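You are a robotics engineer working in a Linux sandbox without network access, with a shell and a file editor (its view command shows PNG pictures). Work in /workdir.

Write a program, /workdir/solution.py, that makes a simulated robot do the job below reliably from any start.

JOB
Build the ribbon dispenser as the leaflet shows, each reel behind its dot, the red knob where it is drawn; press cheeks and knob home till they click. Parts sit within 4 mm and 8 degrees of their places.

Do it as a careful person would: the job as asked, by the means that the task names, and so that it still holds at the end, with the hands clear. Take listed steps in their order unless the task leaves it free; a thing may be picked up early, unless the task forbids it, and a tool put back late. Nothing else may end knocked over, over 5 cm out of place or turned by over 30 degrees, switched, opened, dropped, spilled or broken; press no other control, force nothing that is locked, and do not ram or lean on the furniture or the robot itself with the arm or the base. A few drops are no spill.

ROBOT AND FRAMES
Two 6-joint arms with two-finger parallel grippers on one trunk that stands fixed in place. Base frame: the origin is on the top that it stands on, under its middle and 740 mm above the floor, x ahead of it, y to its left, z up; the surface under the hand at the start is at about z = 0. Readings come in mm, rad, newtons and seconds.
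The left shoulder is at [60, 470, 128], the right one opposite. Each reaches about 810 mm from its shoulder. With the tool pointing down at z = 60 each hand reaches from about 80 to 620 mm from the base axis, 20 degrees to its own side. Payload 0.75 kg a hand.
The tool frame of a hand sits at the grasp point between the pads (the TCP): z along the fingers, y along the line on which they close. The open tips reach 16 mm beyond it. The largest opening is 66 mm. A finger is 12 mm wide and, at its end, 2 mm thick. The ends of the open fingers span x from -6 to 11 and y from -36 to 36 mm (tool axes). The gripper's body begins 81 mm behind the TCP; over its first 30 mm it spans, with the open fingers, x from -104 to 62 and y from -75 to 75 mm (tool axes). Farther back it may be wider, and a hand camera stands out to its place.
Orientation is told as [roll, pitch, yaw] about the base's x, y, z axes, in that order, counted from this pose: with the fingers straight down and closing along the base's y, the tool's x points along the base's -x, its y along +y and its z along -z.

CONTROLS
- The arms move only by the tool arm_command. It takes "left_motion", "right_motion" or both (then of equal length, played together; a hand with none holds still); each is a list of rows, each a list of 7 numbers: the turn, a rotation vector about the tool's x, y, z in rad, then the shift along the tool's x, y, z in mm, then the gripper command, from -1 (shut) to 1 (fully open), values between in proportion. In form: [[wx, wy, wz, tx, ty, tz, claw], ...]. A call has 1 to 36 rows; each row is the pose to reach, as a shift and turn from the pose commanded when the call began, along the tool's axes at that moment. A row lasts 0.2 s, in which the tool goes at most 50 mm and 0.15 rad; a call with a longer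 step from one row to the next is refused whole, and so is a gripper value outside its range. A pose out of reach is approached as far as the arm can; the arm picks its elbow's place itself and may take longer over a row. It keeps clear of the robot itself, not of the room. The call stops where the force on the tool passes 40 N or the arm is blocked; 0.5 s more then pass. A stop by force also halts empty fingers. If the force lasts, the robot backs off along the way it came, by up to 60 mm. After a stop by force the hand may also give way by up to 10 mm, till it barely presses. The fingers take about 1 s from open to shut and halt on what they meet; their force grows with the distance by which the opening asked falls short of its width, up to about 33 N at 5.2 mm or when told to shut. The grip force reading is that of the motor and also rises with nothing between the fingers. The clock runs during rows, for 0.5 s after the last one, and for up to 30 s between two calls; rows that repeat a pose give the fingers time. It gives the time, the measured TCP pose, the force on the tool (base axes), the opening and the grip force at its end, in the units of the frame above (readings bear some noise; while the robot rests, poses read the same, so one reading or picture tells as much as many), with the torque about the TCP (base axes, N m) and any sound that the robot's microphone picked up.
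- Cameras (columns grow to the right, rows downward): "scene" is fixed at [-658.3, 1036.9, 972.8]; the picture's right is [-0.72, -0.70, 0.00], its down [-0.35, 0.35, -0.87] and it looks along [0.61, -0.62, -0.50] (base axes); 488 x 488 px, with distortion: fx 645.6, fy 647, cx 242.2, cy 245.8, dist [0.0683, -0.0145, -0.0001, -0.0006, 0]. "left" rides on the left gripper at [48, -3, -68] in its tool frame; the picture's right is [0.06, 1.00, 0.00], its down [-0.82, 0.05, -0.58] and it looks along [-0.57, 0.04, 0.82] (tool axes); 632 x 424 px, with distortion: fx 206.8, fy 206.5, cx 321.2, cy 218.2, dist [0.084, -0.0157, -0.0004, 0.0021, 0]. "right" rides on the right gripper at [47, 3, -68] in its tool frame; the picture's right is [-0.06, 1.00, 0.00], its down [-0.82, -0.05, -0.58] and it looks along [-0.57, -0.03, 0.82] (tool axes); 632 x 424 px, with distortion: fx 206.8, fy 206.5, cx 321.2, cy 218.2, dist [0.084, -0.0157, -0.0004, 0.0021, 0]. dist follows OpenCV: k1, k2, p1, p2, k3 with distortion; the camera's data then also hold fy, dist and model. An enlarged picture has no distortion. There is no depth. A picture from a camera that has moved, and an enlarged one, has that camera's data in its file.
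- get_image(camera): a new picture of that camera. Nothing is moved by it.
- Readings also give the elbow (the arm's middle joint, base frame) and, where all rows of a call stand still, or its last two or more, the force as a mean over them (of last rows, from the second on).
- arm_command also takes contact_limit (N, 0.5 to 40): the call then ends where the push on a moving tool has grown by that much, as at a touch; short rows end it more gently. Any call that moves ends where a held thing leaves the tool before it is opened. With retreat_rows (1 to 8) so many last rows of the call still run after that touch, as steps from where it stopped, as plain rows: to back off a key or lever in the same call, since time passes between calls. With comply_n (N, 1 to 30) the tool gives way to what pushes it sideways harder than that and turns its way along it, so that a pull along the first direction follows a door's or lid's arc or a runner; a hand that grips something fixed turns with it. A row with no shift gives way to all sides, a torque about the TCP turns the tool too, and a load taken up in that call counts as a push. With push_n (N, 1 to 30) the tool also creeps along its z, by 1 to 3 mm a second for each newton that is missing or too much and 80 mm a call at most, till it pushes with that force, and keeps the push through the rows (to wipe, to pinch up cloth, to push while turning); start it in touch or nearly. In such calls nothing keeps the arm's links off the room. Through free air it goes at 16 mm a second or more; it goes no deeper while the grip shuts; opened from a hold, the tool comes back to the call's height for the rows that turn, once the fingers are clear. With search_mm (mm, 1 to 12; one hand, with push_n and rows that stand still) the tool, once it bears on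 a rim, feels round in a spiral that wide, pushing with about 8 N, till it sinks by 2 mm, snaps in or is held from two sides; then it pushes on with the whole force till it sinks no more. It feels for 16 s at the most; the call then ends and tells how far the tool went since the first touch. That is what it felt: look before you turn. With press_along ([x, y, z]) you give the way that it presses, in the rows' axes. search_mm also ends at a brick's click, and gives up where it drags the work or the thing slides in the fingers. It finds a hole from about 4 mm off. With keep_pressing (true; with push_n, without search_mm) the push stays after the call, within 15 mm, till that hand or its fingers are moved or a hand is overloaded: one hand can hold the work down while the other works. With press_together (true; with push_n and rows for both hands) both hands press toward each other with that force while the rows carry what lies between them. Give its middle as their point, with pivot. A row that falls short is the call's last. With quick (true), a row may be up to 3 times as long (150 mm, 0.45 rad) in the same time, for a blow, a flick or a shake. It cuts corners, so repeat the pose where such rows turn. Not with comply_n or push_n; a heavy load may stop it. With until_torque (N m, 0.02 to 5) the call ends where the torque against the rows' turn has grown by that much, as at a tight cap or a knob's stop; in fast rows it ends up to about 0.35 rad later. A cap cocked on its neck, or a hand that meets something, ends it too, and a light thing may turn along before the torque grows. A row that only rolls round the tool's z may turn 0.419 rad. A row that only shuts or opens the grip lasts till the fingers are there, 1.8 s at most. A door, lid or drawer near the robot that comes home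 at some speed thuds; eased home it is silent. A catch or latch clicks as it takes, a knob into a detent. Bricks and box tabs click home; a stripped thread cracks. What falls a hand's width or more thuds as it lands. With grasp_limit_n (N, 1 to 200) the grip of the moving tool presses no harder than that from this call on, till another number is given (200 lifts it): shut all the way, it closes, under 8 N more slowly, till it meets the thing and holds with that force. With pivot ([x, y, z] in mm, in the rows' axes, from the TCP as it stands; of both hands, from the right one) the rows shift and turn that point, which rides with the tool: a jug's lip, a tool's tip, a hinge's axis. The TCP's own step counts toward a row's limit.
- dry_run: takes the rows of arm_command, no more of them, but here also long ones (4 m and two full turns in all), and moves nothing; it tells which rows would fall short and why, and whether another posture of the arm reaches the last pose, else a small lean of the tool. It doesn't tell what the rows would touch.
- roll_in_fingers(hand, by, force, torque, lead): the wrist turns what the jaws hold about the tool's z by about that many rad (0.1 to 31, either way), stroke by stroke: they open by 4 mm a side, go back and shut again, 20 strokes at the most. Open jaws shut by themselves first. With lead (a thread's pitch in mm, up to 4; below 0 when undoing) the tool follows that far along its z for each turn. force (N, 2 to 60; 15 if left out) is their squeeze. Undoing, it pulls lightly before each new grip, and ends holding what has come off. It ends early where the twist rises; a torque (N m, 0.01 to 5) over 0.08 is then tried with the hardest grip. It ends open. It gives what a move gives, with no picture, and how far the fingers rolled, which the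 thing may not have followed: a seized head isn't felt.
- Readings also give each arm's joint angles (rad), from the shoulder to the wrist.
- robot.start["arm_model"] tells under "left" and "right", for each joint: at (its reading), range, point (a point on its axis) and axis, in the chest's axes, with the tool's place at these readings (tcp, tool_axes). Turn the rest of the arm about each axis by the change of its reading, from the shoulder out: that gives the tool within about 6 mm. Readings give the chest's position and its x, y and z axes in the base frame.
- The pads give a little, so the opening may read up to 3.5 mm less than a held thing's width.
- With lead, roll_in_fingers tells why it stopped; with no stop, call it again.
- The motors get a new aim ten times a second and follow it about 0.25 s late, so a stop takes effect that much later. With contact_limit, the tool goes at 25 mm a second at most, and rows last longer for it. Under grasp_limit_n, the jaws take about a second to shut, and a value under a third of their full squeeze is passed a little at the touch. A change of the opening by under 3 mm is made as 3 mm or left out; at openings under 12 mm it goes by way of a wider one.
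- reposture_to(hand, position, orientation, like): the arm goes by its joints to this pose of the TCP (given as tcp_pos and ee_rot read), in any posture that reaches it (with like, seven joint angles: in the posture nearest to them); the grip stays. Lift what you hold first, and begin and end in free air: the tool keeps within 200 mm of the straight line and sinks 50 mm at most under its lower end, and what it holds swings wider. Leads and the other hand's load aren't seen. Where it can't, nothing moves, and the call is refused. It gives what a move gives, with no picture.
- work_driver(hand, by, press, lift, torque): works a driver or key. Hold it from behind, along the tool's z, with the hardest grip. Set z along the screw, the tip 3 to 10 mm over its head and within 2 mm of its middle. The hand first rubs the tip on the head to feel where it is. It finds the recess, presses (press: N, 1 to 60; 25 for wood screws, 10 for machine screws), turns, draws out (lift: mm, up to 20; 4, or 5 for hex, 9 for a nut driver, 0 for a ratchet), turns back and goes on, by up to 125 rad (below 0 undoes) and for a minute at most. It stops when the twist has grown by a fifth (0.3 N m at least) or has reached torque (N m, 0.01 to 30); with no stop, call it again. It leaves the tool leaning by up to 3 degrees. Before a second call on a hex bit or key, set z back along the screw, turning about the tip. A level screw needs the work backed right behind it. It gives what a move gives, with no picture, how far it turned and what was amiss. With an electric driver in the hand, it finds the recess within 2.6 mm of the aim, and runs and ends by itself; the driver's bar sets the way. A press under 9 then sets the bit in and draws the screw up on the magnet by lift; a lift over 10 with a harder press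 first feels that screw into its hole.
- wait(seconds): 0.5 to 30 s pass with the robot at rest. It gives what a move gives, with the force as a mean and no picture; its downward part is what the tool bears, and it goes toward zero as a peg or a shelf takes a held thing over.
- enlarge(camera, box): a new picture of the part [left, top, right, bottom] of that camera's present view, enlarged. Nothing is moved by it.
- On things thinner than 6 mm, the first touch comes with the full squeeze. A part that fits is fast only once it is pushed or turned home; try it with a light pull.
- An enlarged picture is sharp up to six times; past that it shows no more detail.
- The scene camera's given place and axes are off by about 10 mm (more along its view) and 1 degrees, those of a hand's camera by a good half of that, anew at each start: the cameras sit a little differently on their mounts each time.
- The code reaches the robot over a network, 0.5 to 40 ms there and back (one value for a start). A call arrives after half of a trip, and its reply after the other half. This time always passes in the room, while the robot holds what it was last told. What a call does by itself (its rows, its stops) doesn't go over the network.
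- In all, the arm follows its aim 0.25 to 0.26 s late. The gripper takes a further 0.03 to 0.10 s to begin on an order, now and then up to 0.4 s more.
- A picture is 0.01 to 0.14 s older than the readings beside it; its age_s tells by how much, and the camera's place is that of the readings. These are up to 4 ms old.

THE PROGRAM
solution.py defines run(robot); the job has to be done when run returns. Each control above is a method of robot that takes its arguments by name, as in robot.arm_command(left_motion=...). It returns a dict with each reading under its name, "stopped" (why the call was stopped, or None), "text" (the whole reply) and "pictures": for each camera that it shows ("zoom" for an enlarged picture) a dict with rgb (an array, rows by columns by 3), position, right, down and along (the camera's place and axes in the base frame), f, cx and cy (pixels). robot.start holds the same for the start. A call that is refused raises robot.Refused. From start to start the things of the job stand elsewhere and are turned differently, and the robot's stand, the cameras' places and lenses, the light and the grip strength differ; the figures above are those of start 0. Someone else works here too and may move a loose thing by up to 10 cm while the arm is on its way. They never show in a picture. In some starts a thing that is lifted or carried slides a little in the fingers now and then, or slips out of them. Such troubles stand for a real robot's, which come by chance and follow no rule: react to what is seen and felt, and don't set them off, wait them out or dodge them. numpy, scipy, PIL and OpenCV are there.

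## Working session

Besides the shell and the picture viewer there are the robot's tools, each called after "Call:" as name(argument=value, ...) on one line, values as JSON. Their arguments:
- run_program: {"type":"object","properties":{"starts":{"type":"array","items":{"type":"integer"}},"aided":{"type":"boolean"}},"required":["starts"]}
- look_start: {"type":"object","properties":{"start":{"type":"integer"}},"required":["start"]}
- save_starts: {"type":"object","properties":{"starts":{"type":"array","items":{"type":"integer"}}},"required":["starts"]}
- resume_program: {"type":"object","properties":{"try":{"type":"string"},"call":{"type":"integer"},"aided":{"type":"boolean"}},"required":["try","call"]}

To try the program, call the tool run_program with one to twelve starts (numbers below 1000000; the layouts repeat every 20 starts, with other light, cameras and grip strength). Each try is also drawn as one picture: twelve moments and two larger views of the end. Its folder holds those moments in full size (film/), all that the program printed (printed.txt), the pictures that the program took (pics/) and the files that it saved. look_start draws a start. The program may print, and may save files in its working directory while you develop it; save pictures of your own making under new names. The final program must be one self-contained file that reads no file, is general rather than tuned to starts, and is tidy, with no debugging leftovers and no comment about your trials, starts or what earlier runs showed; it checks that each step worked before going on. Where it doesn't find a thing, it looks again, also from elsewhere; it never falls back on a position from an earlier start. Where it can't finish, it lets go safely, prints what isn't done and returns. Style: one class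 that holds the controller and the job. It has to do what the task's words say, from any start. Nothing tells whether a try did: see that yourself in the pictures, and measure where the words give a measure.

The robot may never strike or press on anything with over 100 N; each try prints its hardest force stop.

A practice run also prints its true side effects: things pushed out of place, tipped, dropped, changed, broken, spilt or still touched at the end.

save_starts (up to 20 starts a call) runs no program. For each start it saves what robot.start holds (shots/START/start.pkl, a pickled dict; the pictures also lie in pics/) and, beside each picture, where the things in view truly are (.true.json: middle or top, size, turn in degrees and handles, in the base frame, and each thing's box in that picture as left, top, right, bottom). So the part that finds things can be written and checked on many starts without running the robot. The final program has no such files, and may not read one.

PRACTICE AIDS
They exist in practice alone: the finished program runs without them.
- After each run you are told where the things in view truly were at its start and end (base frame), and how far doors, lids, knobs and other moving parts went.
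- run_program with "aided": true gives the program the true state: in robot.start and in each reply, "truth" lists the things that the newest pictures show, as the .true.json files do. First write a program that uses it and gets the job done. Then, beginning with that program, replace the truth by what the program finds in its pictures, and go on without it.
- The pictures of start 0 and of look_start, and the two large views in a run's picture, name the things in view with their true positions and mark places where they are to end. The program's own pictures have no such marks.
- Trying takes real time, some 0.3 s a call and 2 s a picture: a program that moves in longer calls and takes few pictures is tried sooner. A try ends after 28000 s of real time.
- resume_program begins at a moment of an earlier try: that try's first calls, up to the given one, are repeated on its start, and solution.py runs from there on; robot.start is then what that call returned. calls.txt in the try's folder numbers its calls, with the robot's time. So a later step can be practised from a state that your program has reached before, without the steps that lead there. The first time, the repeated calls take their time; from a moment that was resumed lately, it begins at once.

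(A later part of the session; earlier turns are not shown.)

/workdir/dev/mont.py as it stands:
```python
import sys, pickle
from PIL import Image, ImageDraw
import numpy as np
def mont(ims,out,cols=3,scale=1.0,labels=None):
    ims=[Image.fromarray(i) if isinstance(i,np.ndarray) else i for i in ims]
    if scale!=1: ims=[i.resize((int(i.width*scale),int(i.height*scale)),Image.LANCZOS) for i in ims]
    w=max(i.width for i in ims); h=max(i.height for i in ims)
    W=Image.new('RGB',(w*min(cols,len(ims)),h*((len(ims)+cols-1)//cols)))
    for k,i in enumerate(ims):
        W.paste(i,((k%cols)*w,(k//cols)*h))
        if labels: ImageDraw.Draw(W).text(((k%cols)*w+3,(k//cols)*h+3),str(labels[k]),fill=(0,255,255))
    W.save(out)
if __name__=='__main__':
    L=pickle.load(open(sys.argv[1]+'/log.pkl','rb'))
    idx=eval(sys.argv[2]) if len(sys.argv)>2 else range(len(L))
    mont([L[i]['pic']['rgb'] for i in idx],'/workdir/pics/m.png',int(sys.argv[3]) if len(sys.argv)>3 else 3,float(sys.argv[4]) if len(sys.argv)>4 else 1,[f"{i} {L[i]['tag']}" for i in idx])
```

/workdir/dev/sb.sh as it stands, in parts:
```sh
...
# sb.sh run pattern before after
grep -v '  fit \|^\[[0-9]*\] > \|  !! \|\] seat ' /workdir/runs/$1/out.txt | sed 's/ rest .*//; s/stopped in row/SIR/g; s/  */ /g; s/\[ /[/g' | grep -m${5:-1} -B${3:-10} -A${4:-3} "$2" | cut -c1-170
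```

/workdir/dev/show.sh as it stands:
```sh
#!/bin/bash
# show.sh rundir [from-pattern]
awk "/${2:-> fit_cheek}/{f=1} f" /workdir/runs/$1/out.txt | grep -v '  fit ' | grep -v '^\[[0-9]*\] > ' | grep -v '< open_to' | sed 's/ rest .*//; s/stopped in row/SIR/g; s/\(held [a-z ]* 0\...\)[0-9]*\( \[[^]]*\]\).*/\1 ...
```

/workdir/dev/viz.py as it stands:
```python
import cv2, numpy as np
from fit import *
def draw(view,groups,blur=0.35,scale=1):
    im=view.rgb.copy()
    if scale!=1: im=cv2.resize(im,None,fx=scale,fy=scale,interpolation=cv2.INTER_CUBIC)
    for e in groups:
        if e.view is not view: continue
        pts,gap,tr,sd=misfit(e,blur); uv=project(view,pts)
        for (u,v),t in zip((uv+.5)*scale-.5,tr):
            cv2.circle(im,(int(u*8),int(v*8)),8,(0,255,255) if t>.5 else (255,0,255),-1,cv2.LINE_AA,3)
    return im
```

```bash
cd /workdir/dev && for s in 60 61 62 63 64 65 66 67 68 69; do echo $s $(grep -c 'heard' ../runs/029_start$s/out.txt) $(grep 'heard' ../runs/029_start$s/out.txt | sed 's/.*heard//' | cut -c1-40 | tr '\n' ';'); done; ./show.sh 029_start67 '> fit_cheek' 170 | head -90
```

```text
60 4 : snap | stopped in row 3 (left hand): i;: snap;: thud | stopped in row 32 (right hand):;: snap;
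61 3 : snap | stopped in row 3 (left hand): i;: snap;: snap;
62 3 : snap | stopped in row 3 (left hand): i;: snap;: snap;
63 2 : snap | stopped in row 3 (left hand): i;: snap;
64 4 : snap;: snap;: snap, pop;: snap;
65 3 : snap | stopped in row 3 (left hand): i;: snap;: snap;
66 1 : snap | stopped in row 3 (left hand): i;
67 4 : snap;: snap;: pop, snap, pop;: snap;
68 3 : snap | stopped in row 3 (left hand): i;: snap | stopped in row 3 (right hand): ;: snap;
69 3 : snap;: snap | stopped in row 3 (right hand): ;: snap;
[76] spot pink cheek 0.84 (464.7,-64.3,1.9) z[ 0.02 -0.01 1. ] yaw 87.4
[77] spot purple cheek 0.87 (466.6,13.9,5.1) z[ 0. -0.01 1. ] yaw 86.5
[77] plan pink cheek True 0.5 left 50 (466.6,12.6,43.0) z[-0.03 -0.41 -0.91] yaw 86.6 (246.9,1.4,45.8) z[ 0.01 -0.42 -0.91] yaw 91.1
[79] resight 0.95 [-0.49 -0.26 -0.06 -1.48 -0.24 1.62]
[79] < resight left pink cheek (465.1,13.6,6.7) z[-0. 0. 1.] yaw -93.5
[83] < settle left 2.29 [ 0.03 -0.01 -0.38 -1.37 -0.02 1.8 ]
[84] resight 0.97 [-0.23 0.14 0.23 -0.11 -0.03 0.1 ]
[84] < resight left pink cheek (465.0,13.6,6.8) z[-0. 0.01 1. ] yaw -93.3
[88] < settle left 0.79 [-0.18 0.06 -0.26 -0.04 -0.67 -0.25]
[91] held pink cheek 0.95 [-0.19 0.39 -0.57 0.51 0.01 -0.25]
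[93] < sight_base left True (245.5,-99.5,0.3) z[0. 0.01 1. ] yaw -89.0
[94] held pink cheek 0.94 [ 0.01 -0.23 0.06 0.01 0.02 0.03]
[96] held pink cheek 0.95 [ 0.04 0.28 -0.19 0.09 -0.07 -0.19]
[97] < sight_base left True (245.4,-99.4,0.9) z[-0. 0.01 1. ] yaw -89.0
[103] < settle left 1.32 [ 0.17 0.26 -0.06 -0.83 0.97 0.04]
[104] >> arm_command {'push_n': 8, 'press_along': [0.7798453493850165, -0.07840894101663089, 0.6210420831241731], 'search_mm': 3} SIR 3 (left hand): it sank and bears aga
[105] held pink cheek 0.93 [ 0.22 -0.27 -0.07 -0.21 -0.12 -0.04]
[106] < sight_base left False 
[106] felt [ 0.81 -3.6 0.16 0.64 -0.2 2.16] [0.4 0.6 3.5]
[109] < sight_base left True (245.6,-99.5,0.2) z[0.01 0. 1. ] yaw -88.9
[110] seat pink cheek 0.94 0.94 [ 0.25 -0.25 -0.57 0.85 0.04 1.81]
[110] STATE ['pink cheek']
[113] < sight_base left True (244.9,-99.1,0.1) z[0.01 0. 1. ] yaw -88.9
[114] seat pink cheek 0.93 0.93 [ 0.53 0.29 -0.19 0.58 0.19 0.23]
[121] < settle left 3.39 [-0.54 -0.16 0.04 -0.31 -1.59 2.92]
[123] thumb left 5 [ 0.19 -0.59 -0.16 1.17 -0.33 6.22] [ 1.2 -1.4 0.3]
[124] thumb left 10 [-0.12 0.21 -0.14 -1.29 -0.88 1.66] [-0.7 0.9 3.6]
[125] thumb left 15 [ 0.05 0.21 -0.2 -1.16 -0.59 1.6 ] [0.1 0. 7.2]
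[126] thumb left 20 [ 0.16 0.27 -0.09 -1.92 1.05 1.14] [-0.7 -0.3 12.4]
[127] >> arm_command {} None heard: snap
[127] thumb left 25 [-0.12 0.38 -0.2 -1.8 -0.75 0.66] [-0.7 1.5 16.9]
[130] < sight_base left True (244.9,-98.6,-0.3) z[ 0.01 -0. 1. ] yaw -88.9
[131] seat pink cheek 0.92 0.92 [ 0.46 -0.06 0.22 0.75 0.1 -1.07]
[131] STATE ['purple cheek']
[131] plan purple cheek True 0.1 right 50 (465.6,-62.6,39.4) z[-0.01 0.22 -0.98] yaw -92.9 (250.7,-198.5,45.2) z[-0.01 0.21 -0.98] yaw -89.0
[134] resight 0.48 [ 2.05 -0.32 -3.7 -3.8 5.63 -3.12]
[134] resight 0.96 [-0.45 -0.94 -0.61 -3.57 5.59 5.43]
[134] < resight right purple cheek (461.1,-58.7,7.3) z[ 0.01 -0. 1. ] yaw 86.8
[138] < settle right 1.50 [ 0.28 0.02 -0.03 0.11 0.58 -1.35]
[139] resight 0.96 [-0.06 0. 0.1 -0.06 0.33 0.29]
[139] < resight right purple cheek (461.0,-58.4,7.6) z[ 0.01 -0. 1. ] yaw 86.9
[143] < settle right 1.92 [-0.05 0.05 0.11 -0.17 0.68 1.78]
[146] held purple cheek 0.92 [-0.04 0.83 -0.53 0.54 -0.11 -0.67]
[148] < sight_base right True (245.2,-98.6,-0.2) z[ 0.01 -0. 1. ] yaw -88.8
[149] held purple cheek 0.94 [ 0.35 -0.09 0.1 0.03 -0.04 -0.14]
[151] held purple cheek 0.93 [-0.09 0.08 0.09 0.11 0.04 -0. ]
[152] < sight_base right True (245.2,-98.7,-0.2) z[ 0. -0. 1.] yaw -88.8
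[155] < settle right 0.92 [ 0.07 -0.14 0.13 -0.38 0.75 0.33]
[156] >> arm_command {'push_n': 8, 'press_along': [0.6375368536797581, 0.38509294055957594, 0.6672707001894312], 'search_mm': 3} SIR 3 (right hand): it sank and bears aga
[157] held purple cheek 0.95 [-0.01 2.61 -0.19 -0.09 -0.04 -4.79]
[158] < sight_base right True (244.9,-98.8,-0.2) z[ 0. -0. 1.] yaw -89.0
[158] felt [ 0.6 -0.03 2.07 10.08 -6.75 12.69] [-0.5 -0.4 0.2]
[160] held purple cheek 0.92 [ 0.07 -0.17 0.24 -0.02 -0.01 -0.05]
[163] < sight_base right True (244.9,-98.9,-0.4) z[ 0. -0. 1.] yaw -89.0
[164] held purple cheek 0.95 [-0.1 -0.14 -0.17 -0.17 0.04 0.04]
[166] held purple cheek 0.91 [ 0.51 3.45 0.25 1.49 -0.19 -0.97]
[167] < sight_base right True (244.9,-98.9,-0.1) z[ 0. -0. 1.] yaw -89.0
[173] < settle right 1.79 [-0.19 0.17 0.11 -0.4 -0.4 -1.67]
[174] >> arm_command {'push_n': 8, 'press_along': [0.6896756368237207, 0.4127310481893857, 0.5949794936233401], 'search_mm': 3} SIR 3 (right hand): it sank and bears agai
[175] held purple cheek 0.95 [-0.49 4.76 0.52 1.18 0.23 -2.18]
[176] < sight_base right True (244.9,-98.8,-0.2) z[ 0. -0. 1.] yaw -89.1
[176] felt [ 0.34 -3.05 -0.87 13.3 -6.35 13.17] [ 0.4 -0.1 0.8]
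[178] held purple cheek 0.95 [-0.12 0.64 0.26 0.28 0.12 -0.07]
[181] < sight_base right True (244.9,-98.8,-0.0) z[-0. -0. 1.] yaw -89.0
[182] held purple cheek 0.93 [ 0. 0.14 -0.09 -0.12 -0.02 0.1 ]
[184] held purple cheek 0.94 [ 0.01 0.04 0.01 0.11 -0.01 -0.08]
[185] < sight_base right True (244.8,-98.5,0.3) z[ 0. -0. 1.] yaw -89.1
[186] < settle right 0.86 [ 0.1 -0.16 0.08 0.69 -0.39 0.27]
[187] >> arm_command {'push_n': 8, 'press_along': [0.717275468549325, 0.4615250750241806, 0.5220253895561695], 'search_mm': 4} SIR 3 (right hand): it sank and bears again
[188] held purple cheek 0.93 [-0.45 0.74 0.02 -0.43 0.1 -0.61]
[189] < sight_base right False 
[189] felt [ 0.83 2.35 -0.19 -0.76 -0.33 2.36] [ 0.3 0.4 -0.2]
[192] < sight_base right True (244.7,-99.2,0.1) z[ 0. -0. 1.] yaw -89.2
[193] seat purple cheek 0.93 0.93 [-0.07 -0.34 -0.75 -0.97 -0.37 1.47]
[193] STATE ['purple cheek']
[196] < sight_base right True (244.3,-99.5,-0.1) z[0. 0. 1.] yaw -89.2
[197] seat purple cheek 0.89 0.89 [-0. -0.01 -0.19 -0.45 -0.06 0.3 ]
[201] < settle right 1.03 [ 0.15 -0.1 0.15 -0.58 0.39 -0.71]
[203] thumb right 5 [-0.01 -0.02 -0.11 0.67 0.68 3.02] [0.2 1.8 0. ]
[204] thumb right 10 [-0.13 -0.03 -0.1 1.38 0.27 2.11] [0.7 1.1 5. ]
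[205] thumb right 15 [-0.13 -0.03 -0.1 1.48 0.07 1.81] [-0.2 -0.2 9.9]
[206] thumb right 20 [-0.05 -0.25 -0.11 1.36 -0.11 1.73] [ 0.5 0.2 12.7]
[207] >> arm_command {} None heard: snap
[207] thumb right 25 [-0.22 -0.27 -0.1 1.08 0.09 0.61] [ 1.7 2.2 15.5]
[210] < sight_base right True (244.5,-99.4,-0.0) z[0. 0. 1.] yaw -89.2
[211] seat purple cheek 0.89 0.89 [ 0.08 0.03 0.02 -0.42 0.12 -0.88]
[211] STATE ['pink reel']
[211] plan pink reel True 0.0 right 22 (426.4,-319.4,56.2) z[-0. -0. -1.] yaw 179.7 (250.2,-36.2,66.9) z[-0. -0. -1.] yaw -179.2
[213] resight 0.93 [ 0.13 -0. 0. -0.22 0.37 -0.19]
[213] < resight right pink reel (423.2,-319.1,37.0) z[0.01 1. 0. ] yaw -85.3
```

View /workdir/runs/029_start66/film.png

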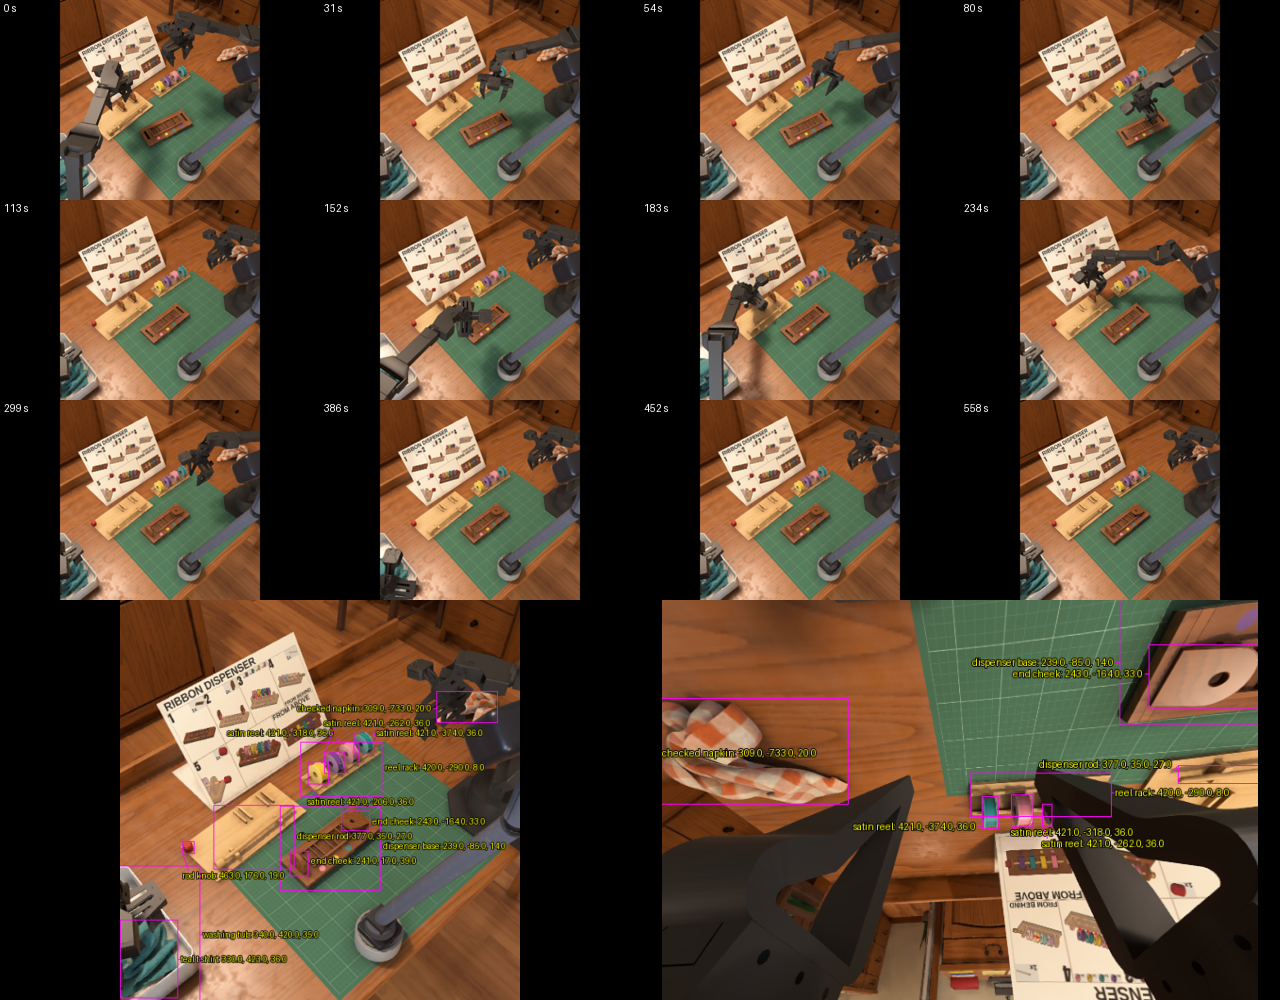

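```bash
cd /workdir/dev && ./show.sh 029_start66 'plan purple cheek' 190 | head -120
```

```text
[107] plan purple cheek True 0.2 right 50 (461.6,-54.9,44.2) z[-0.01 0.2 -0.98] yaw -86.7 (241.6,-184.1,45.5) z[-0. 0.21 -0.98] yaw -89.1
[111] resight 0.95 [ 0.38 0.14 0.27 -3.82 3.16 1.61]
[111] < resight right purple cheek (457.9,-54.0,8.3) z[ 0. -0. 1.] yaw 93.6
[115] < settle right 0.77 [-0. -0.08 0.14 -0.55 0.4 0.3 ]
[116] resight 0.96 [ 0.07 0.04 -0.01 0.55 0.66 0.38]
[116] < resight right purple cheek (458.4,-53.3,8.7) z[ 0. -0. 1.] yaw 93.6
[118] < settle right 0.98 [ 0.22 0.02 -0.1 0.03 0.17 0.93]
[121] held purple cheek 0.94 [ 0.12 0.99 -0.46 0.87 -0.15 -0.29]
[123] < sight_base right True (236.4,-84.2,-0.3) z[-0. 0. 1.] yaw -89.0
[124] held purple cheek 0.95 [ 0.07 -0.2 0.04 0.01 0.01 -0.09]
[125] >> arm_command {} SIR 5 (right hand): the held thing left the tool; the commanded pose is now the measured one SIR 5 (right hand): the held thing left the tool; the commanded pose is n
[125] !! bring right a part has slipped from the fingers
[125] !! fit_cheek purple cheek a part has slipped from the fingers
[125] SETBACK a part has slipped from the fingers
[129] < sight_base right True (236.5,-83.9,-0.0) z[ 0. -0. 1.] yaw -89.1
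[133] < sight_base left True (236.3,-84.0,0.4) z[ 0. -0. 1.] yaw -89.0
[134] seat pink cheek 0.8 0.8 [-0.41 -0.2 -0.69 0.64 0.5 -2.77]
[134] STATE ['purple cheek']
[138] spot purple cheek 0.48 (414.0,-268.3,12.4) z[ 0.03 -1. -0.01] yaw 151.3
[139] spot purple cheek 0.48 (493.0,-261.5,5.2) z[ 0.02 1. -0.05] yaw -43.0
[140] spot purple cheek 0.33 (450.2,-239.1,12.1) z[-1. -0.06 0.02] yaw 110.7
[141] spot purple cheek 0.39 (417.3,179.0,6.5) z[ 0. 1. -0.01] yaw -12.2
[142] spot purple cheek 0.63 (198.8,317.7,11.2) z[-0.01 0.02 1. ] yaw 0.4
[142] plan purple cheek False 3.27 left 50 (201.6,318.6,48.2) z[ 0.01 -0.02 -1. ] yaw -179.6 (240.0,91.2,37.0) z[ 0. 0. -1.] yaw 90.0
[145] resight 0.13 [-0.08 -0. -0.11 4.2 2.11 -0.48]
[145] resight 0.18 [-0.7 0.27 1.82 -1.12 17.28 9.52]
[145] !! resight left purple cheek the purple cheek is not where it was
[145] !! take purple cheek the purple cheek is not where it was
[145] !! fetch purple cheek the purple cheek is not where it was
[145] !! fit_cheek purple cheek the purple cheek is not where it was
[145] SETBACK the purple cheek is not where it was
[148] < sight_base right True (236.4,-84.0,-0.1) z[0. 0. 1.] yaw -89.1
[151] < sight_base left True (236.4,-84.3,0.4) z[ 0. -0. 1.] yaw -89.1
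[152] seat pink cheek 0.84 0.84 [-0.43 -0.32 -0.63 1.08 0.58 -2.48]
[152] STATE ['purple cheek']
[155] spot purple cheek 0.5 (496.6,-123.2,5.7) z[-0.01 -1. 0.02] yaw -139.1
[156] spot purple cheek 0.19 (166.6,416.2,14.1) z[ 1. -0. 0.02] yaw -47.8
[157] spot purple cheek 0.43 (-35.4,76.4,7.7) z[-0. 0.01 1. ] yaw 163.3
[161] spot purple cheek 0.38 (484.7,131.6,12.7) z[-0.48 0.88 -0.01] yaw -22.5
[162] spot purple cheek 0.46 (363.8,656.7,3.9) z[-1. 0.02 0.01] yaw -131.5
[165] spot purple cheek 0.84 (274.6,610.9,17.3) z[-0.45 -0.7 0.56] yaw -89.8
[165] !! route purple cheek the purple cheek is out of reach
[165] !! fetch purple cheek the purple cheek is out of reach
[165] !! fit_cheek purple cheek the purple cheek is out of reach
[165] SETBACK the purple cheek is out of reach
[168] < sight_base right True (236.4,-84.2,0.1) z[0. 0. 1.] yaw -89.1
[171] < sight_base left True (236.0,-83.8,0.3) z[ 0. -0. 1.] yaw -89.1
[172] seat pink cheek 0.84 0.84 [-0.4 -0.17 -0.74 0.59 0.39 -2.75]
[172] STATE ['purple cheek']
[176] spot purple cheek 0.76 (209.8,594.4,-5.8) z[0.3 0.05 0.95] yaw 90.2
[176] !! route purple cheek the purple cheek is out of reach
[176] !! fetch purple cheek the purple cheek is out of reach
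[176] !! fit_cheek purple cheek the purple cheek is out of reach
[176] SETBACK the purple cheek is out of reach
[179] < sight_base right True (236.4,-84.2,0.1) z[0. 0. 1.] yaw -89.1
[182] < sight_base left True (236.3,-84.0,0.3) z[ 0. -0. 1.] yaw -89.0
[183] seat pink cheek 0.83 0.83 [-0.39 -0.06 -0.76 0.49 0.46 -2.67]
[183] STATE ['purple cheek']
[187] spot purple cheek 0.27 (188.6,512.9,-0.1) z[-0.02 0.01 1. ] yaw 145.9
[188] spot purple cheek 0.78 (-125.3,723.5,33.4) z[ 0.81 -0.41 0.42] yaw -89.5
[188] !! route purple cheek the purple cheek is out of reach
[188] !! fetch purple cheek the purple cheek is out of reach
[188] !! fit_cheek purple cheek the purple cheek is out of reach
[188] SETBACK the purple cheek is out of reach
[191] < sight_base right True (236.6,-83.3,0.2) z[ 0. -0. 1.] yaw -89.1
[194] < sight_base left True (236.3,-83.8,0.3) z[ 0. -0. 1.] yaw -89.0
[195] seat pink cheek 0.85 0.85 [-0.38 0.07 -1.18 0.31 0.55 -2.97]
[195] STATE ['purple cheek']
[196] !! survey the left arm was stopped on its way
[196] !! fit_cheek purple cheek the left arm was stopped on its way
[196] SETBACK the left arm was stopped on its way
[197] < sight_base left True (236.3,-83.9,0.3) z[ 0. -0. 1.] yaw -89.1
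[200] < sight_base left True (236.4,-83.7,0.4) z[ 0. -0. 1.] yaw -89.1
[201] seat pink cheek 0.8 0.8 [-0.3 -0.06 -0.8 0.39 0.42 -2.49]
[201] STATE ['purple cheek']
[202] !! survey the left arm was stopped on its way
[202] !! fit_cheek purple cheek the left arm was stopped on its way
[202] SETBACK the left arm was stopped on its way
[203] < sight_base left True (236.3,-83.7,0.4) z[ 0. -0. 1.] yaw -89.1
[206] < sight_base left True (236.2,-84.1,0.4) z[ 0. -0. 1.] yaw -89.0
[207] seat pink cheek 0.81 0.81 [-0.34 0.09 -1.07 0.09 0.51 -2.89]
```

```bash
cd /workdir/dev && cat grips.py shapes.py
```

```text
from find import *
#<<
# ---------------------------------------------------------------- ways to hold the parts

PAD_X = 3.0


def grip(point, closing, approach, width, cost=0.0, depth=16.0):
    """A hold, in the part's frame, with the fingertips so deep past a point."""
    axes = np.column_stack([np.cross(closing, approach), closing, approach])
    return Record(T=frame(point - axes @ [PAD_X, 0, 16 - depth], axes), width=width, cost=cost)


def slant(straight, aside, degrees):
    return straight * np.cos(degrees * DEG) + aside * np.sin(degrees * DEG)


def grips(form):
    if form is CHEEK:
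        return ([grip(33 * EZ, EY, slant(-EZ, EX, p), 50, 1.5 * (p < 0), 12) for p in (-12, 0, 12, 25, 40)]
                + [grip(38 * EZ, EX, slant(-EZ, EY, p), 10, 3) for p in range(-40, 41, 20)]
                + [grip(31 * EZ, EY, slant(-EZ, EX, p), 50, 2, 0) for p in (35, 45, 55)]
                + [grip(25 * EZ, EY, slant(-EZ, EX, p), 50, 2, 3) for p in (-90, 90)])
    if form is REEL:
        return ([grip(19 * EX, EZ, -EX, 22)]
                + [grip(6 * EZ, EY, slant(-EZ, EX, p), 56, 2, 12) for p in (-55, -45, -35, 0, 35, 45, 55)])
    if form is ROD:
        return [grip(-HEAD_LENGTH / 2 * EZ, -EY, slant(-EX, EZ, p), 22, abs(p - 20) / 20 + (depth < 12), depth)
                for p in (10, 20, 30) for depth in (12, 7)]
    return [grip(12 * EZ, EY, slant(-EZ, EX, p), 24, 0, 8 - abs(p) / 40)
            for p in (-135, -125, -90, -65, -45, -35, -15, 0, 15, 35, 45, 65, 90, 125, 135)]


def base_grips(loaded):
    """Holds of the base across its rails; they may slant while its pockets are empty."""
    return [grip(np.array([x, MIDLINE, DECK + 1 + abs(p) / 12]), side * EY, slant(-EZ, EX, p), 53.8, abs(x) / 12 + abs(p) / 12, 0)
            for x in (0, -42, 42) for side in (-1, 1) for p in ((0,) if loaded else (0, -22, 22))]


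def likenesses(form):
    """The turns that leave a part looking as it did."""
    spins = [frame(axes=turn(EZ * a * DEG)) for a in range(0, 360, 180 if form is CHEEK else 10)]
    return spins + [S @ frame(axes=turn(EX * np.pi)) for S in spins] * (form is REEL)


def finger_points(opening):
    """Points on the outside of both fingers, in tool axes."""
    points = []
    for back in (0, 6, 12, 20, 28, 38, 50, 64, 80):
        for x in np.linspace(-1.5 - 0.35 * back, 9 + 0.21 * back, 3):
            points += [(x, side * (opening / 2 + y), 16 - back) for side in (-1, 1) for y in (0, 2 + 0.42 * back)]
    return np.array(points)


def clearance(points, things):
    """How far the nearest of some points is from the things."""
    least = np.inf
    for thing in things:
        local = apply(inv(world(thing)), points)
        for planes in thing.form.solids:
            least = min(least, (local @ planes[:, :3].T + planes[:, 3]).max(axis=1).min())
    return least
from fit import *
#<<
# ---------------------------------------------------------------- the parts
# The base's frame lies in the middle of its underside, x towards the knob's end, the dots at -y.

COLOURS = ('pink', 'yellow', 'teal', 'purple')
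DECK, RAIL_TOP, MIDLINE, SLOT_X, SLOT_FLOOR = 20.2, 28.0, 3.5, 102.0, 8.0
POCKET_X = (-63.0, -21.0, 21.0, 63.0)
DOTS = np.array([(x, -36.3, DECK) for x in POCKET_X])
HOLE_HEIGHT, REEL_RADIUS, ROD_LENGTH, HEAD_LENGTH, KNOB_LENGTH = 40.0, 28.0, 228.0, 20.0, 21.0


def base_shape():
    edges = [rectangle(-120, 120, -48.5, 48.5, DECK, (-1, -1, 0), gap=4),
             rectangle(-120, 120, -48.5, 48.5, 7.7, DARKER, 0.5, 6)]
    edges += [line((x, y, 8), (x, y, DECK - 1), (x / 120, y / 48.5, 0), weight=0.5) for x in (-120, 120) for y in (-48.5, 48.5)]
    solids = [block(-120, 120, -48.5, 48.5, 0, DECK)]
    for side in (-1, 1):
        edges.append(rectangle(side * SLOT_X - 5.4, side * SLOT_X + 5.4, -21.8, 28.8, DECK, LIGHTER, gap=2.6))
        y0, y1 = sorted((MIDLINE + side * 20.6, MIDLINE + side * 26.9))
        edges.append(rectangle(-77.9, 77.9, y0, y1, RAIL_TOP, weight=0.4, gap=4.4))
        solids.append(block(-77.9, 77.9, y0, y1, 20, RAIL_TOP))
    for dot, step in zip(DOTS, [(-0.5, -1, 0), (-1, 0, -1), (0, 1, 1), (0, 0, 1)]):
        edges.append(arc(dot, 7.5, 20, step, 1.5))
        for side in (-1, 1):
            x0, x1 = sorted((dot[0] + side * 12.3, dot[0] + side * 15.1))
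            edges += [line((x0, -13.5, RAIL_TOP), (x0, 20.5, RAIL_TOP), -EX, DARKER, 0.3, 4.4),
                      line((x1, -13.5, RAIL_TOP), (x1, 20.5, RAIL_TOP), EX, DARKER, 0.3, 4.4)]
            solids.append(block(x0, x1, -17, 24, 20, RAIL_TOP))
    return shape(edges, solids)


def cheek_shape():
    """Upright on its foot, its faces across x."""
    a = np.linspace(0, np.pi, 17)
    rim = [(25, 0)] + list(zip(25 * np.cos(a), 39.5 + 22.1 * np.sin(a))) + [(-25, 0), (25, 0)]
    edges = []
    for x in (-5.0, 5.0):
        edges.append(arc(np.array([x, 0, 39.7]), 5.9, 18, u=EY, v=EZ))
        edges += [line((x, *p), (x, *q), (x / 5, q[1] - p[1], p[0] - q[0]), gap=2.4) for p, q in zip(rim, rim[1:])]
    edges += [line((-5, y, 0), (5, y, 0), -EZ, gap=1.2) for y in (-25, 25)]
    return shape(edges, [solid([(x, *p) for x in (-5, 5) for p in rim], 0.15)],
                 [barrel((-5, 0, 39.5), 10 * EX, 25 * EY, 22.1 * EZ, gap=1.2)])


def reel_shape():
    """About its middle, its axis along z."""
    edges = [arc(EZ * side * z, r, n) for side in (-1, 1) for z, r, n in ((11, 28, 48), (9.35, 28, 48), (11, 8.6, 18))]
    solids = [drum((-11, 25.5), (11, 25.5)), drum((-11, 28), (-9.35, 28)), drum((11, 28), (9.35, 28))]
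    return shape(edges, solids, [round_wall(-8, 8, 25.5)])


def knob_shape():
    """Its mouth at the origin, its closed end towards z."""
    edges = [arc(0 * EZ, 12, 28), arc(0 * EZ, 5.4, 18, LIGHTER), arc(16.5 * EZ, 12, 28), arc(KNOB_LENGTH * EZ, 9, 24)]
    return shape(edges, [drum((0, 12), (16.5, 12), (KNOB_LENGTH, 9))], [round_wall(1, 15, 12)])


def rod_shape():
    """The shoulder of its head at the origin, its tip towards z."""
    edges = [arc(0 * EZ, 11, 28), arc((2 - HEAD_LENGTH) * EZ, 11, 28), arc(-HEAD_LENGTH * EZ, 9, 24),
             arc(ROD_LENGTH * EZ, 2.5, 10), arc((ROD_LENGTH - 4) * EZ, 5, 12)]
    solids = [drum((0, 11), (2 - HEAD_LENGTH, 11), (-HEAD_LENGTH, 9)),
              drum((0, 5), (ROD_LENGTH - 4, 5), (ROD_LENGTH, 2.5))]
    return shape(edges, solids, [round_wall(-16, -1, 11), round_wall(2, ROD_LENGTH - 5, 5, 0.5)])


def finger_shapes():
    """One finger in tool axes, its pad at y = 0: its outline, and the room that it hides."""
    back, front, outer = np.array([-1.2, 0, 16]), np.array([8.7, 0, 16]), np.array([8.7, 1.5, 16])
    edges = [line(back, front, EZ, LIGHTER, 2, 1.1), line(back, (-14.2, 3.5, -20.8), -EX, LIGHTER, 1, 1.5),
             line(outer, (14.4, 13.3, -11.6), EX + EY, LIGHTER, 1, 1.1)]
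    wedge = [(x, y, 17) for x in (-2, 9.7) for y in (-0.3, 2.5)]
    wedge += [(-28, 4, -60), (26, 0, -60), (-28, 35, -60), (26, 37, -60)]
    knuckle = [(x, y, z) for x in (0, 28) for y in (1, 26) for z in (-36, -70)]
    return shape(edges, []), shape(edges, [solid(wedge, 0), solid(knuckle, 0)])


BASE, CHEEK, REEL, KNOB, ROD = base_shape(), cheek_shape(), reel_shape(), knob_shape(), rod_shape()
FINGER_OUTLINE, FINGER = finger_shapes()
HOLDER = Record(solids=[block(5, 11, -25, 25, 0, 11), block(-11, -5, -25, 25, 0, 11)])


def fingers(form, width, hand):
    return [body(form, np.diag([1.0, side, 1, 1]) @ frame((0, width / 2, 0)), parent=hand) for side in (1, -1)]
```

```bash
cd /workdir/dev && cat find.py
```

```text
from shapes import *
from kin import *
#<<
# ---------------------------------------------------------------- finding things by colour

LEAFLET_X = 520.0                                         # the work area ends here, ahead of the robot

# Hue from, hue to (degrees), least chroma, least and most lightness.
TINTS = {'pink': (347, 390, 14, 40, 100), 'yellow': (70, 112, 36, 45, 100), 'teal': (170, 245, 8, 22, 100),
         'purple': (280, 347, 14, 12, 100), 'red': (5, 41, 36, 12, 75), 'beech': (64, 100, 14, 38, 100),
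         'brown': (30, 66, 10, 5, 68)}


def tinted(lab, name):
    low, high, chroma, dark, light = TINTS[name]
    hue = (np.degrees(np.arctan2(lab[..., 2], lab[..., 1])) - low) % 360
    return ((hue < high - low) & (np.hypot(lab[..., 1], lab[..., 2]) > chroma)
            & (lab[..., 0] > dark) & (lab[..., 0] <= light))


def patches(view, mask, z, least, most):
    """The middles, at height z, of the mask's patches that show between least and most mm^2."""
    count, _, stats, middles = cv2.connectedComponentsWithStats(mask.astype(np.uint8))
    places = at_height(view, middles[1:], z)
    reach = (places - eye_of(view)) @ world(view.camera)[:3, 2]
    area = stats[1:, cv2.CC_STAT_AREA] * (reach / view.f[0]) ** 2
    keep = (area > least) & (area < most) & (stats[1:, cv2.CC_STAT_AREA] > 5) & (np.hypot(*places[:, :2].T) < 750)
    return places[keep][np.argsort(-area[keep])]


def base_guesses(view):
    """Poses of the base that put its dots on coloured spots of the picture, the best first."""
    spots = [patches(view, tinted(view.lab, name), DECK, 35, 450) for name in COLOURS]
    guesses = []
    for i, j in ((0, 3), (0, 2), (1, 3), (0, 1), (1, 2), (2, 3)):
        for a in spots[i]:
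            for b in spots[j]:
                pitch = (b - a) / (j - i)
                if not 31 < np.linalg.norm(pitch) < 54:
                    continue
                hits = sum(np.any(np.linalg.norm(spots[k] - a - (k - i) * pitch, axis=1) < 7) for k in range(4))
                T = flat(0, 0, 0, heading(pitch))
                T = shifted(T, (a + b) / 2 - apply(T, (DOTS[i] + DOTS[j]) / 2))
                middle, eye = (a + b) / 2, eye_of(view)
                T = shifted(T, (middle - eye) * (42 / np.linalg.norm(pitch) - 1))
                if all(np.linalg.norm(T[:3, 3] - other[:3, 3]) > 25 for _, other in guesses):
                    guesses.append((hits, T))
    return [T for _, T in sorted(guesses, key=lambda guess: -guess[0])]


def fit_base(view, guess, others, slack):
    """The base near a guess, where the camera may be turned by slack (rad) from where it is thought."""
    best = None
    leans = (0.0,) if slack < 2 * DEG else (0.0, -slack, slack)
    for lean in leans:
        base = body(BASE, guess, slack + np.array([0, 0, 3 * DEG]), (15, 15, 1 + 250 * slack))
        base.T = guess @ frame(DOTS[0]) @ frame(axes=turn(EX * lean)) @ frame(-DOTS[0])
        fit([view], [base], others, (4, 2.5, 1.5, 0.7, 0.35))
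        if best is None or base.match > best.match:
            best = base
        if best.match > 0.85:
            break
    return best


def track_base(view, guess, others):
    """The base near where it was, for a camera whose place is well known."""
    base = body(BASE, guess, np.array([0.6, 0.6, 3]) * DEG, (6, 6, 2))
    search(view, [base], base, grid(None, None, (3 * DEG, 0.75 * DEG), (9, 1), (9, 1), None), others, 1.0)
    fit([view], [base], others, (1.2, 0.7, 0.35))
    return base


def silhouette(view, thing):
    """Which pixels a thing covers."""
    uv = project(view, apply(world(thing), thing.form.edges[:, :3]))
    mask = np.zeros(view.lab.shape[:2], np.uint8)
    cv2.fillConvexPoly(mask, cv2.convexHull(np.clip(uv, -2000, 2000).round().astype(np.int32)), 1)
    return mask > 0


def tint_share(view, thing, tint, others):
    """The share of the thing's visible middle that has its tint."""
    points = thing.form.edges[:, :3]
    core = thing.form.middle + (points - thing.form.middle) * (0.8 if thing.form is not ROD else [0.5, 0.5, 0.95])
    if thing.form is ROD:
        core = np.vstack([core, np.linspace(0, ROD_LENGTH - 5, 60)[:, None] * EZ])
    core = apply(world(thing), core)
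    uv = project(view, core)
    keep = inside(view, uv) & ~hidden(core, eye_of(view), others)
    return float(tinted(colours_at(view.lab, uv[keep]), tint).mean()) if keep.sum() > 8 else 0.0


def stances(form):
    """The ways in which a part may rest on a level top: its pose at the origin, and the turns to try."""
    lying, half = turn(EY * 90 * DEG), np.arange(0, 180, 15) * DEG
    whole = np.r_[half, half + np.pi]
    if form is CHEEK:
        return [(frame(), half), (frame((-30, 0, 5), lying), whole)]
    if form is REEL:
        return [(frame(REEL_RADIUS * EZ, lying), half), (frame(11 * EZ), [0.0])]
    if form is ROD:
        return [(frame(11 * EZ, turn(EY * 91.5 * DEG)), whole)]
    return [(frame(), [0.0]), (frame((-KNOB_LENGTH / 2, 0, 12), lying), whole[::2]),
            (frame(KNOB_LENGTH * EZ, turn(EX * np.pi)), [0.0]), (frame(5 * EZ, turn(EY * 25 * DEG)), whole[::2])]


def hulls(mask, least):
    """The convex hulls of a mask's patches of more than so many pixels."""
    out = np.zeros(mask.shape, np.uint8)
    for contour in cv2.findContours(mask.astype(np.uint8), cv2.RETR_EXTERNAL, cv2.CHAIN_APPROX_SIMPLE)[0]:
        if cv2.contourArea(contour) > least:
            cv2.fillConvexPoly(out, cv2.convexHull(contour), 1)
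    return out > 0


def opened(mask, size):
    size = int(size) | 1
    return cv2.morphologyEx(mask.astype(np.uint8), cv2.MORPH_OPEN, np.ones((size, size), np.uint8)) > 0


def seeds(view, part, known, base, on_base):
    """Places in front of the leaflet where a part may be, by its colour, leaving out things that are known."""
    light, per_mm = view.lab[..., 0], view.f[0] / eye_of(view)[2]
    coarse = np.stack(np.meshgrid(*[np.arange(4, n, 8) for n in view.size]), -1)
    near = cv2.resize(at_height(view, coarse, 0)[..., 0].clip(-1e3, 1e3), view.lab.shape[1::-1]) < LEAFLET_X
    mask = tinted(view.lab, part.tint)
    for thing in known + [body(BASE, base)] * (part.form is CHEEK or not on_base):
        mask &= ~silhouette(view, thing)
    masks, wood = [mask], tinted(view.lab, 'beech') & near
    if part.form is CHEEK and mask.any():
        grounds = [hulls(opened(m, 5 * per_mm), (70 * per_mm) ** 2) for m in (wood, near & (view.lab[..., 1] < -6))]
        masks = [mask & ground for ground in grounds] + [mask & (light < np.median(light[mask]) - 8)]
    elif part.tint == 'yellow' and wood.any():
        tone = np.hypot(view.lab[..., 1], view.lab[..., 2]) + np.degrees(np.arctan2(view.lab[..., 2], view.lab[..., 1]))
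        masks = [mask & (tone > np.median(tone[wood]) + more) for more in (30, 18, 8)] + [mask]
    least, most = (120, 1300) if part.form is KNOB else (260 if on_base else 150, 6000)
    height = 36 if part.form is REEL else part.form.middle[2] + 6
    places = []
    for mask in masks:
        for place in patches(view, opened(mask, 4 * per_mm), height, least, most):
            if place[0] < LEAFLET_X and all(np.linalg.norm(place - other) > 20 for other in places):
                places.append(place)
    return places


def refine(views, part, T, others, turn_sd=3 * DEG, shift_sd=4.0, blurs=(2, 1.2, 0.7, 0.35), parent=None):
    """Fits a part near a pose. Its 'merit' tells how well the edges agree, from 0 to 1; its 'likeness'
    counts the colour too."""
    thing = body(part.form, T, turn_sd, shift_sd, parent)
    if part.form is CHEEK and parent is None and T[2, 2] > 0.9:
        others = others + [body(HOLDER, np.eye(4), parent=thing)]
    groups = fit(views, [thing], others, blurs)
    thing.merit = thing.match * thing.seen / (thing.seen + 4)
    if part.form is ROD and parent is None and groups:
        head = misfit(groups[0], blurs[-1])[2][groups[0].local[:, 2] < 1]
        thing.merit = min(thing.merit, np.sum(head > 0.5) / (len(head) + 2))
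    share = tint_share(views[0], thing, part.tint, others)
    mistaken = part.form is REEL and any(tint_share(views[0], thing, tint, others) > share for tint in COLOURS)
    thing.likeness = 0.0 if mistaken else thing.merit * min(1.0, 0.3 + 1.4 * share)
    return thing


def locate(view, part, seed, others, askew=False):
    """The best fit of a part near the line of sight through a point: resting in any way on the table or
    a low top, or else askew or on something higher."""
    tries, pixel = [], project(view, seed)
    shifts = grid(None, None, None, (20, 2), (20, 2), None)
    rests = [(0.0, np.eye(3)), (8.0, np.eye(3))]
    if askew:
        rests = [(20.0, np.eye(3)), (28.0, np.eye(3))]
        rests += [(top, turn(turn(EZ * way) @ EX * lean * DEG)) for top, lean in ((10.0, 18), (22.0, 18), (18.0, 38))
                  for way in np.arange(0, 360, 45) * DEG]
    for index, (stance, yaws) in enumerate(stances(part.form)):
        middle = apply(stance, part.form.middle)
        for top, lean in rests if index == 1 or part.form is REEL else rests[:2]:
            x, y, z = at_height(view, pixel, top + middle[2])
            for yaw in yaws:
                thing = body(part.form, frame((x, y, z), lean @ turn(EZ * yaw)) @ frame(-middle) @ stance)
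                tries.append((search(view, [thing], thing, shifts, others, 2.5), thing.T))
    tries.sort(key=lambda t: -t[0])
    spread = (10 * DEG, 10.0, (3, 2, 1.2, 0.7, 0.35)) if askew else (np.array([3, 3, 8]) * DEG, (6, 6, 3))
    return max([refine([view], part, T, others, *spread) for _, T in tries[:12 if askew else 6]],
               key=lambda thing: thing.likeness)


def wood_patches(view):
    """The outlines on the table of the patches of light wood that are long enough for the rod."""
    mask = opened(tinted(view.lab, 'beech'), 3).astype(np.uint8)
    patches = []
    for contour in cv2.findContours(mask, cv2.RETR_EXTERNAL, cv2.CHAIN_APPROX_SIMPLE)[0]:
        rim = at_height(view, contour[:, 0], 8.0)
        (x, y), sides, angle = cv2.minAreaRect(rim[:, :2].astype(np.float32))
        if 120 < max(sides) < 450 and np.hypot(x, y) < 700 and x < LEAFLET_X:
            patches.append(Record(rim=rim, width=min(sides), T=flat(x, y, 0, (angle + 90 * (sides[1] > sides[0])) * DEG)))
    return patches


def locate_rod(view, part, patch, others):
    """Fits of the rod on or along a patch of light wood, the best first."""
    tries = []
    twists = grid(None, None, (6 * DEG, 1.5 * DEG), (40, 5), (min(patch.width / 2 + 6, 75), 2.5), None)
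    for end in (0, np.pi):
        for z, dip in ((27.0, 0.0), (8.0, 1.5 * DEG), (16.0, 1.5 * DEG)):
            pivot = body(None, np.eye(4), parent=body(None, patch.T @ flat(0, 0, z, end)))
            thing = body(ROD, frame(axes=turn(EY * (90 * DEG + dip))) @ frame(-ROD.middle), parent=pivot)
            search(view, [thing], pivot, twists, others, 3.0)
            thing = body(ROD, np.eye(4), parent=body(None, world(thing)))
            search(view, [thing], thing, grid(None, None, None, (2, 1), (2, 1), (45, 1.5)), others)
            tries.append(refine([view], part, world(thing), others, 1.5 * DEG, 3.0))
    return sorted(tries, key=lambda thing: -thing.likeness)


def locate_threaded_rod(view, seat, others):
    """The best fit of the rod part way through the cheeks, its head sagging."""
    tries = []
    for out in range(10, 215, 20):
        for sag in (0, 2, 4, 7):
            line_up = body(None, frame(seat[:3, 3], axes_with_z(seat[:3, 2] + EZ * sag * DEG)))
            thing = body(ROD, frame(-out * EZ), parent=line_up)
            tries.append((search(view, [thing], thing, grid(None, None, None, (3, 1), (3, 1), (10, 1)), others), world(thing)))
    return body(ROD, max(tries, key=lambda t: t[0])[1])
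```

```bash
cd /workdir/dev && cat sheet.py dv.py; grep -n '^\[19[5-6]\]' ../runs/029_start66/out.txt | cut -c1-300; python3 sheet.py 029_start66 v124,v129,v133,v137,v154,v160 3 0.7
```

```text
import sys,glob
from mont import mont
from PIL import Image
d='/workdir/runs/'+sys.argv[1]; ims=[]
for n in sys.argv[2].split(','):
    if n[0]=='v':
        import pickle; ims.append(Image.fromarray(pickle.load(open(f'{d}/v{int(n[1:]):04d}.pkl','rb'))['rgb']))
    else: ims.append(Image.open(sorted(glob.glob(f'{d}/f{int(n):04d}_*.jpg'))[-1]).crop((0,0,632,424)))
mont(ims,'/workdir/pics/m.png',int(sys.argv[3]) if len(sys.argv)>3 else 3,float(sys.argv[4]) if len(sys.argv)>4 else 1)
import sys; sys.path.insert(0,'/workdir/dev')
import pickle,glob,json,time
from ctl import *
from mont import mont
from viz import draw
np.set_printoptions(precision=2,suppress=True,linewidth=220)
def load(p):
    d=pickle.load(open(p,'rb')); hand=body(None,d['hand'])
    v=make_view(dict(rgb=d['rgb'],f=d['f'][0],fy=d['f'][1],cx=d['centre'][0]+.5,cy=d['centre'][1]+.5,dist=d['dist']),body(None,d['lens'],parent=hand))
    v.hand=hand; v.fingers=fingers(FINGER,d['width'],hand); v.d=d; return v
555:[195]    fit 349 refine CHEEK 0.92/50
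556:[195] seat pink cheek 0.85 0.85 [-0.38  0.07 -1.18  0.31  0.55 -2.97]
557:[195] STATE ['purple cheek']
558:[195] > fit_cheek purple cheek
559:[195] > survey 
560:[196]   !! survey  the left arm was stopped on its way
561:[196]   !! fit_cheek purple cheek the left arm was stopped on its way
562:[196] SETBACK the left arm was stopped on its way
563:[196] > recover 
564:[196] > find_base 
```

View /workdir/pics/m.png

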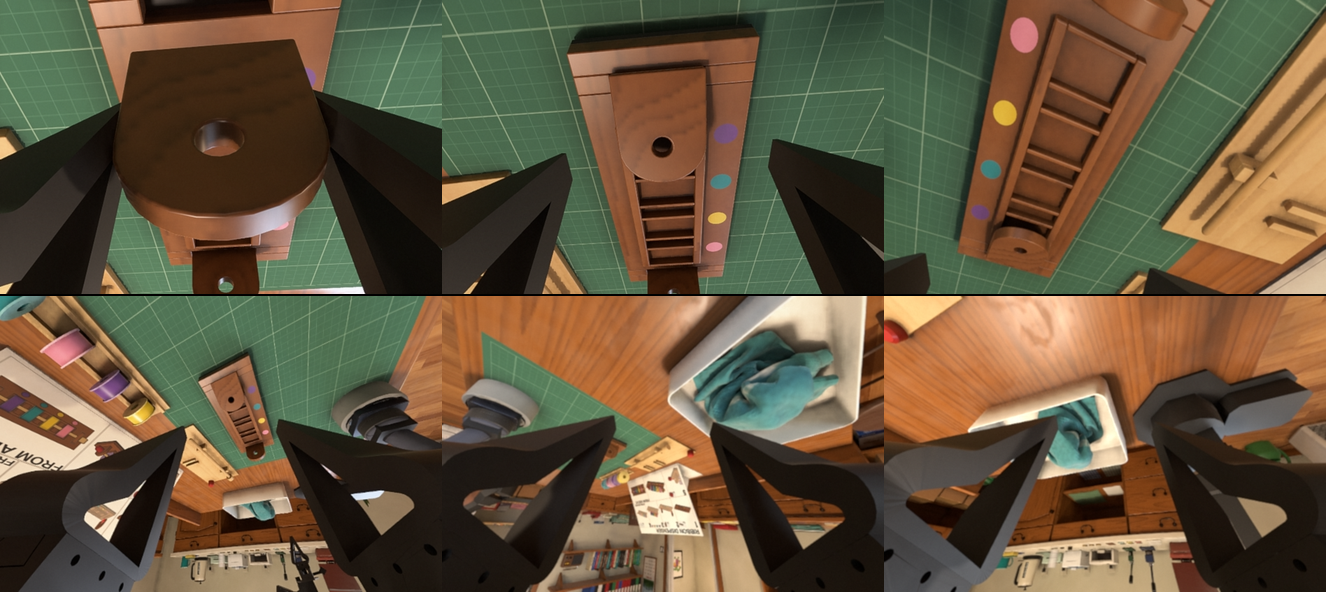

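```bash
cd /workdir/dev && tail -16 ../runs/029_start66/calls.txt | cut -c1-260; tail -5 ../runs/029_start66/out.txt
```

```text
191 536.6 s enlarge
192 541.7 s arm_command
193 547.0 s arm_command
194 547.1 s enlarge
195 547.2 s enlarge
196 547.5 s enlarge
197 548.4 s reposture_to
198 549.8 s arm_command
199 549.8 s enlarge
200 550.0 s enlarge
201 550.2 s enlarge
202 551.1 s reposture_to
203 552.4 s arm_command
204 552.4 s enlarge
205 552.6 s enlarge
206 558.0 s arm_command
[206] < sight_base left True (236.2,-84.1,0.4) z[ 0. -0.  1.] yaw -89.0 rest 11 misfit 1.0 off [ 0.34  0.08 -0.04 -1.51  1.2   1.91]
[207]    fit 355 refine CHEEK 0.89/44
[207] seat pink cheek 0.81 0.81 [-0.34  0.09 -1.07  0.09  0.51 -2.89]
[207] > put_aside left
[207] > put_aside right
```

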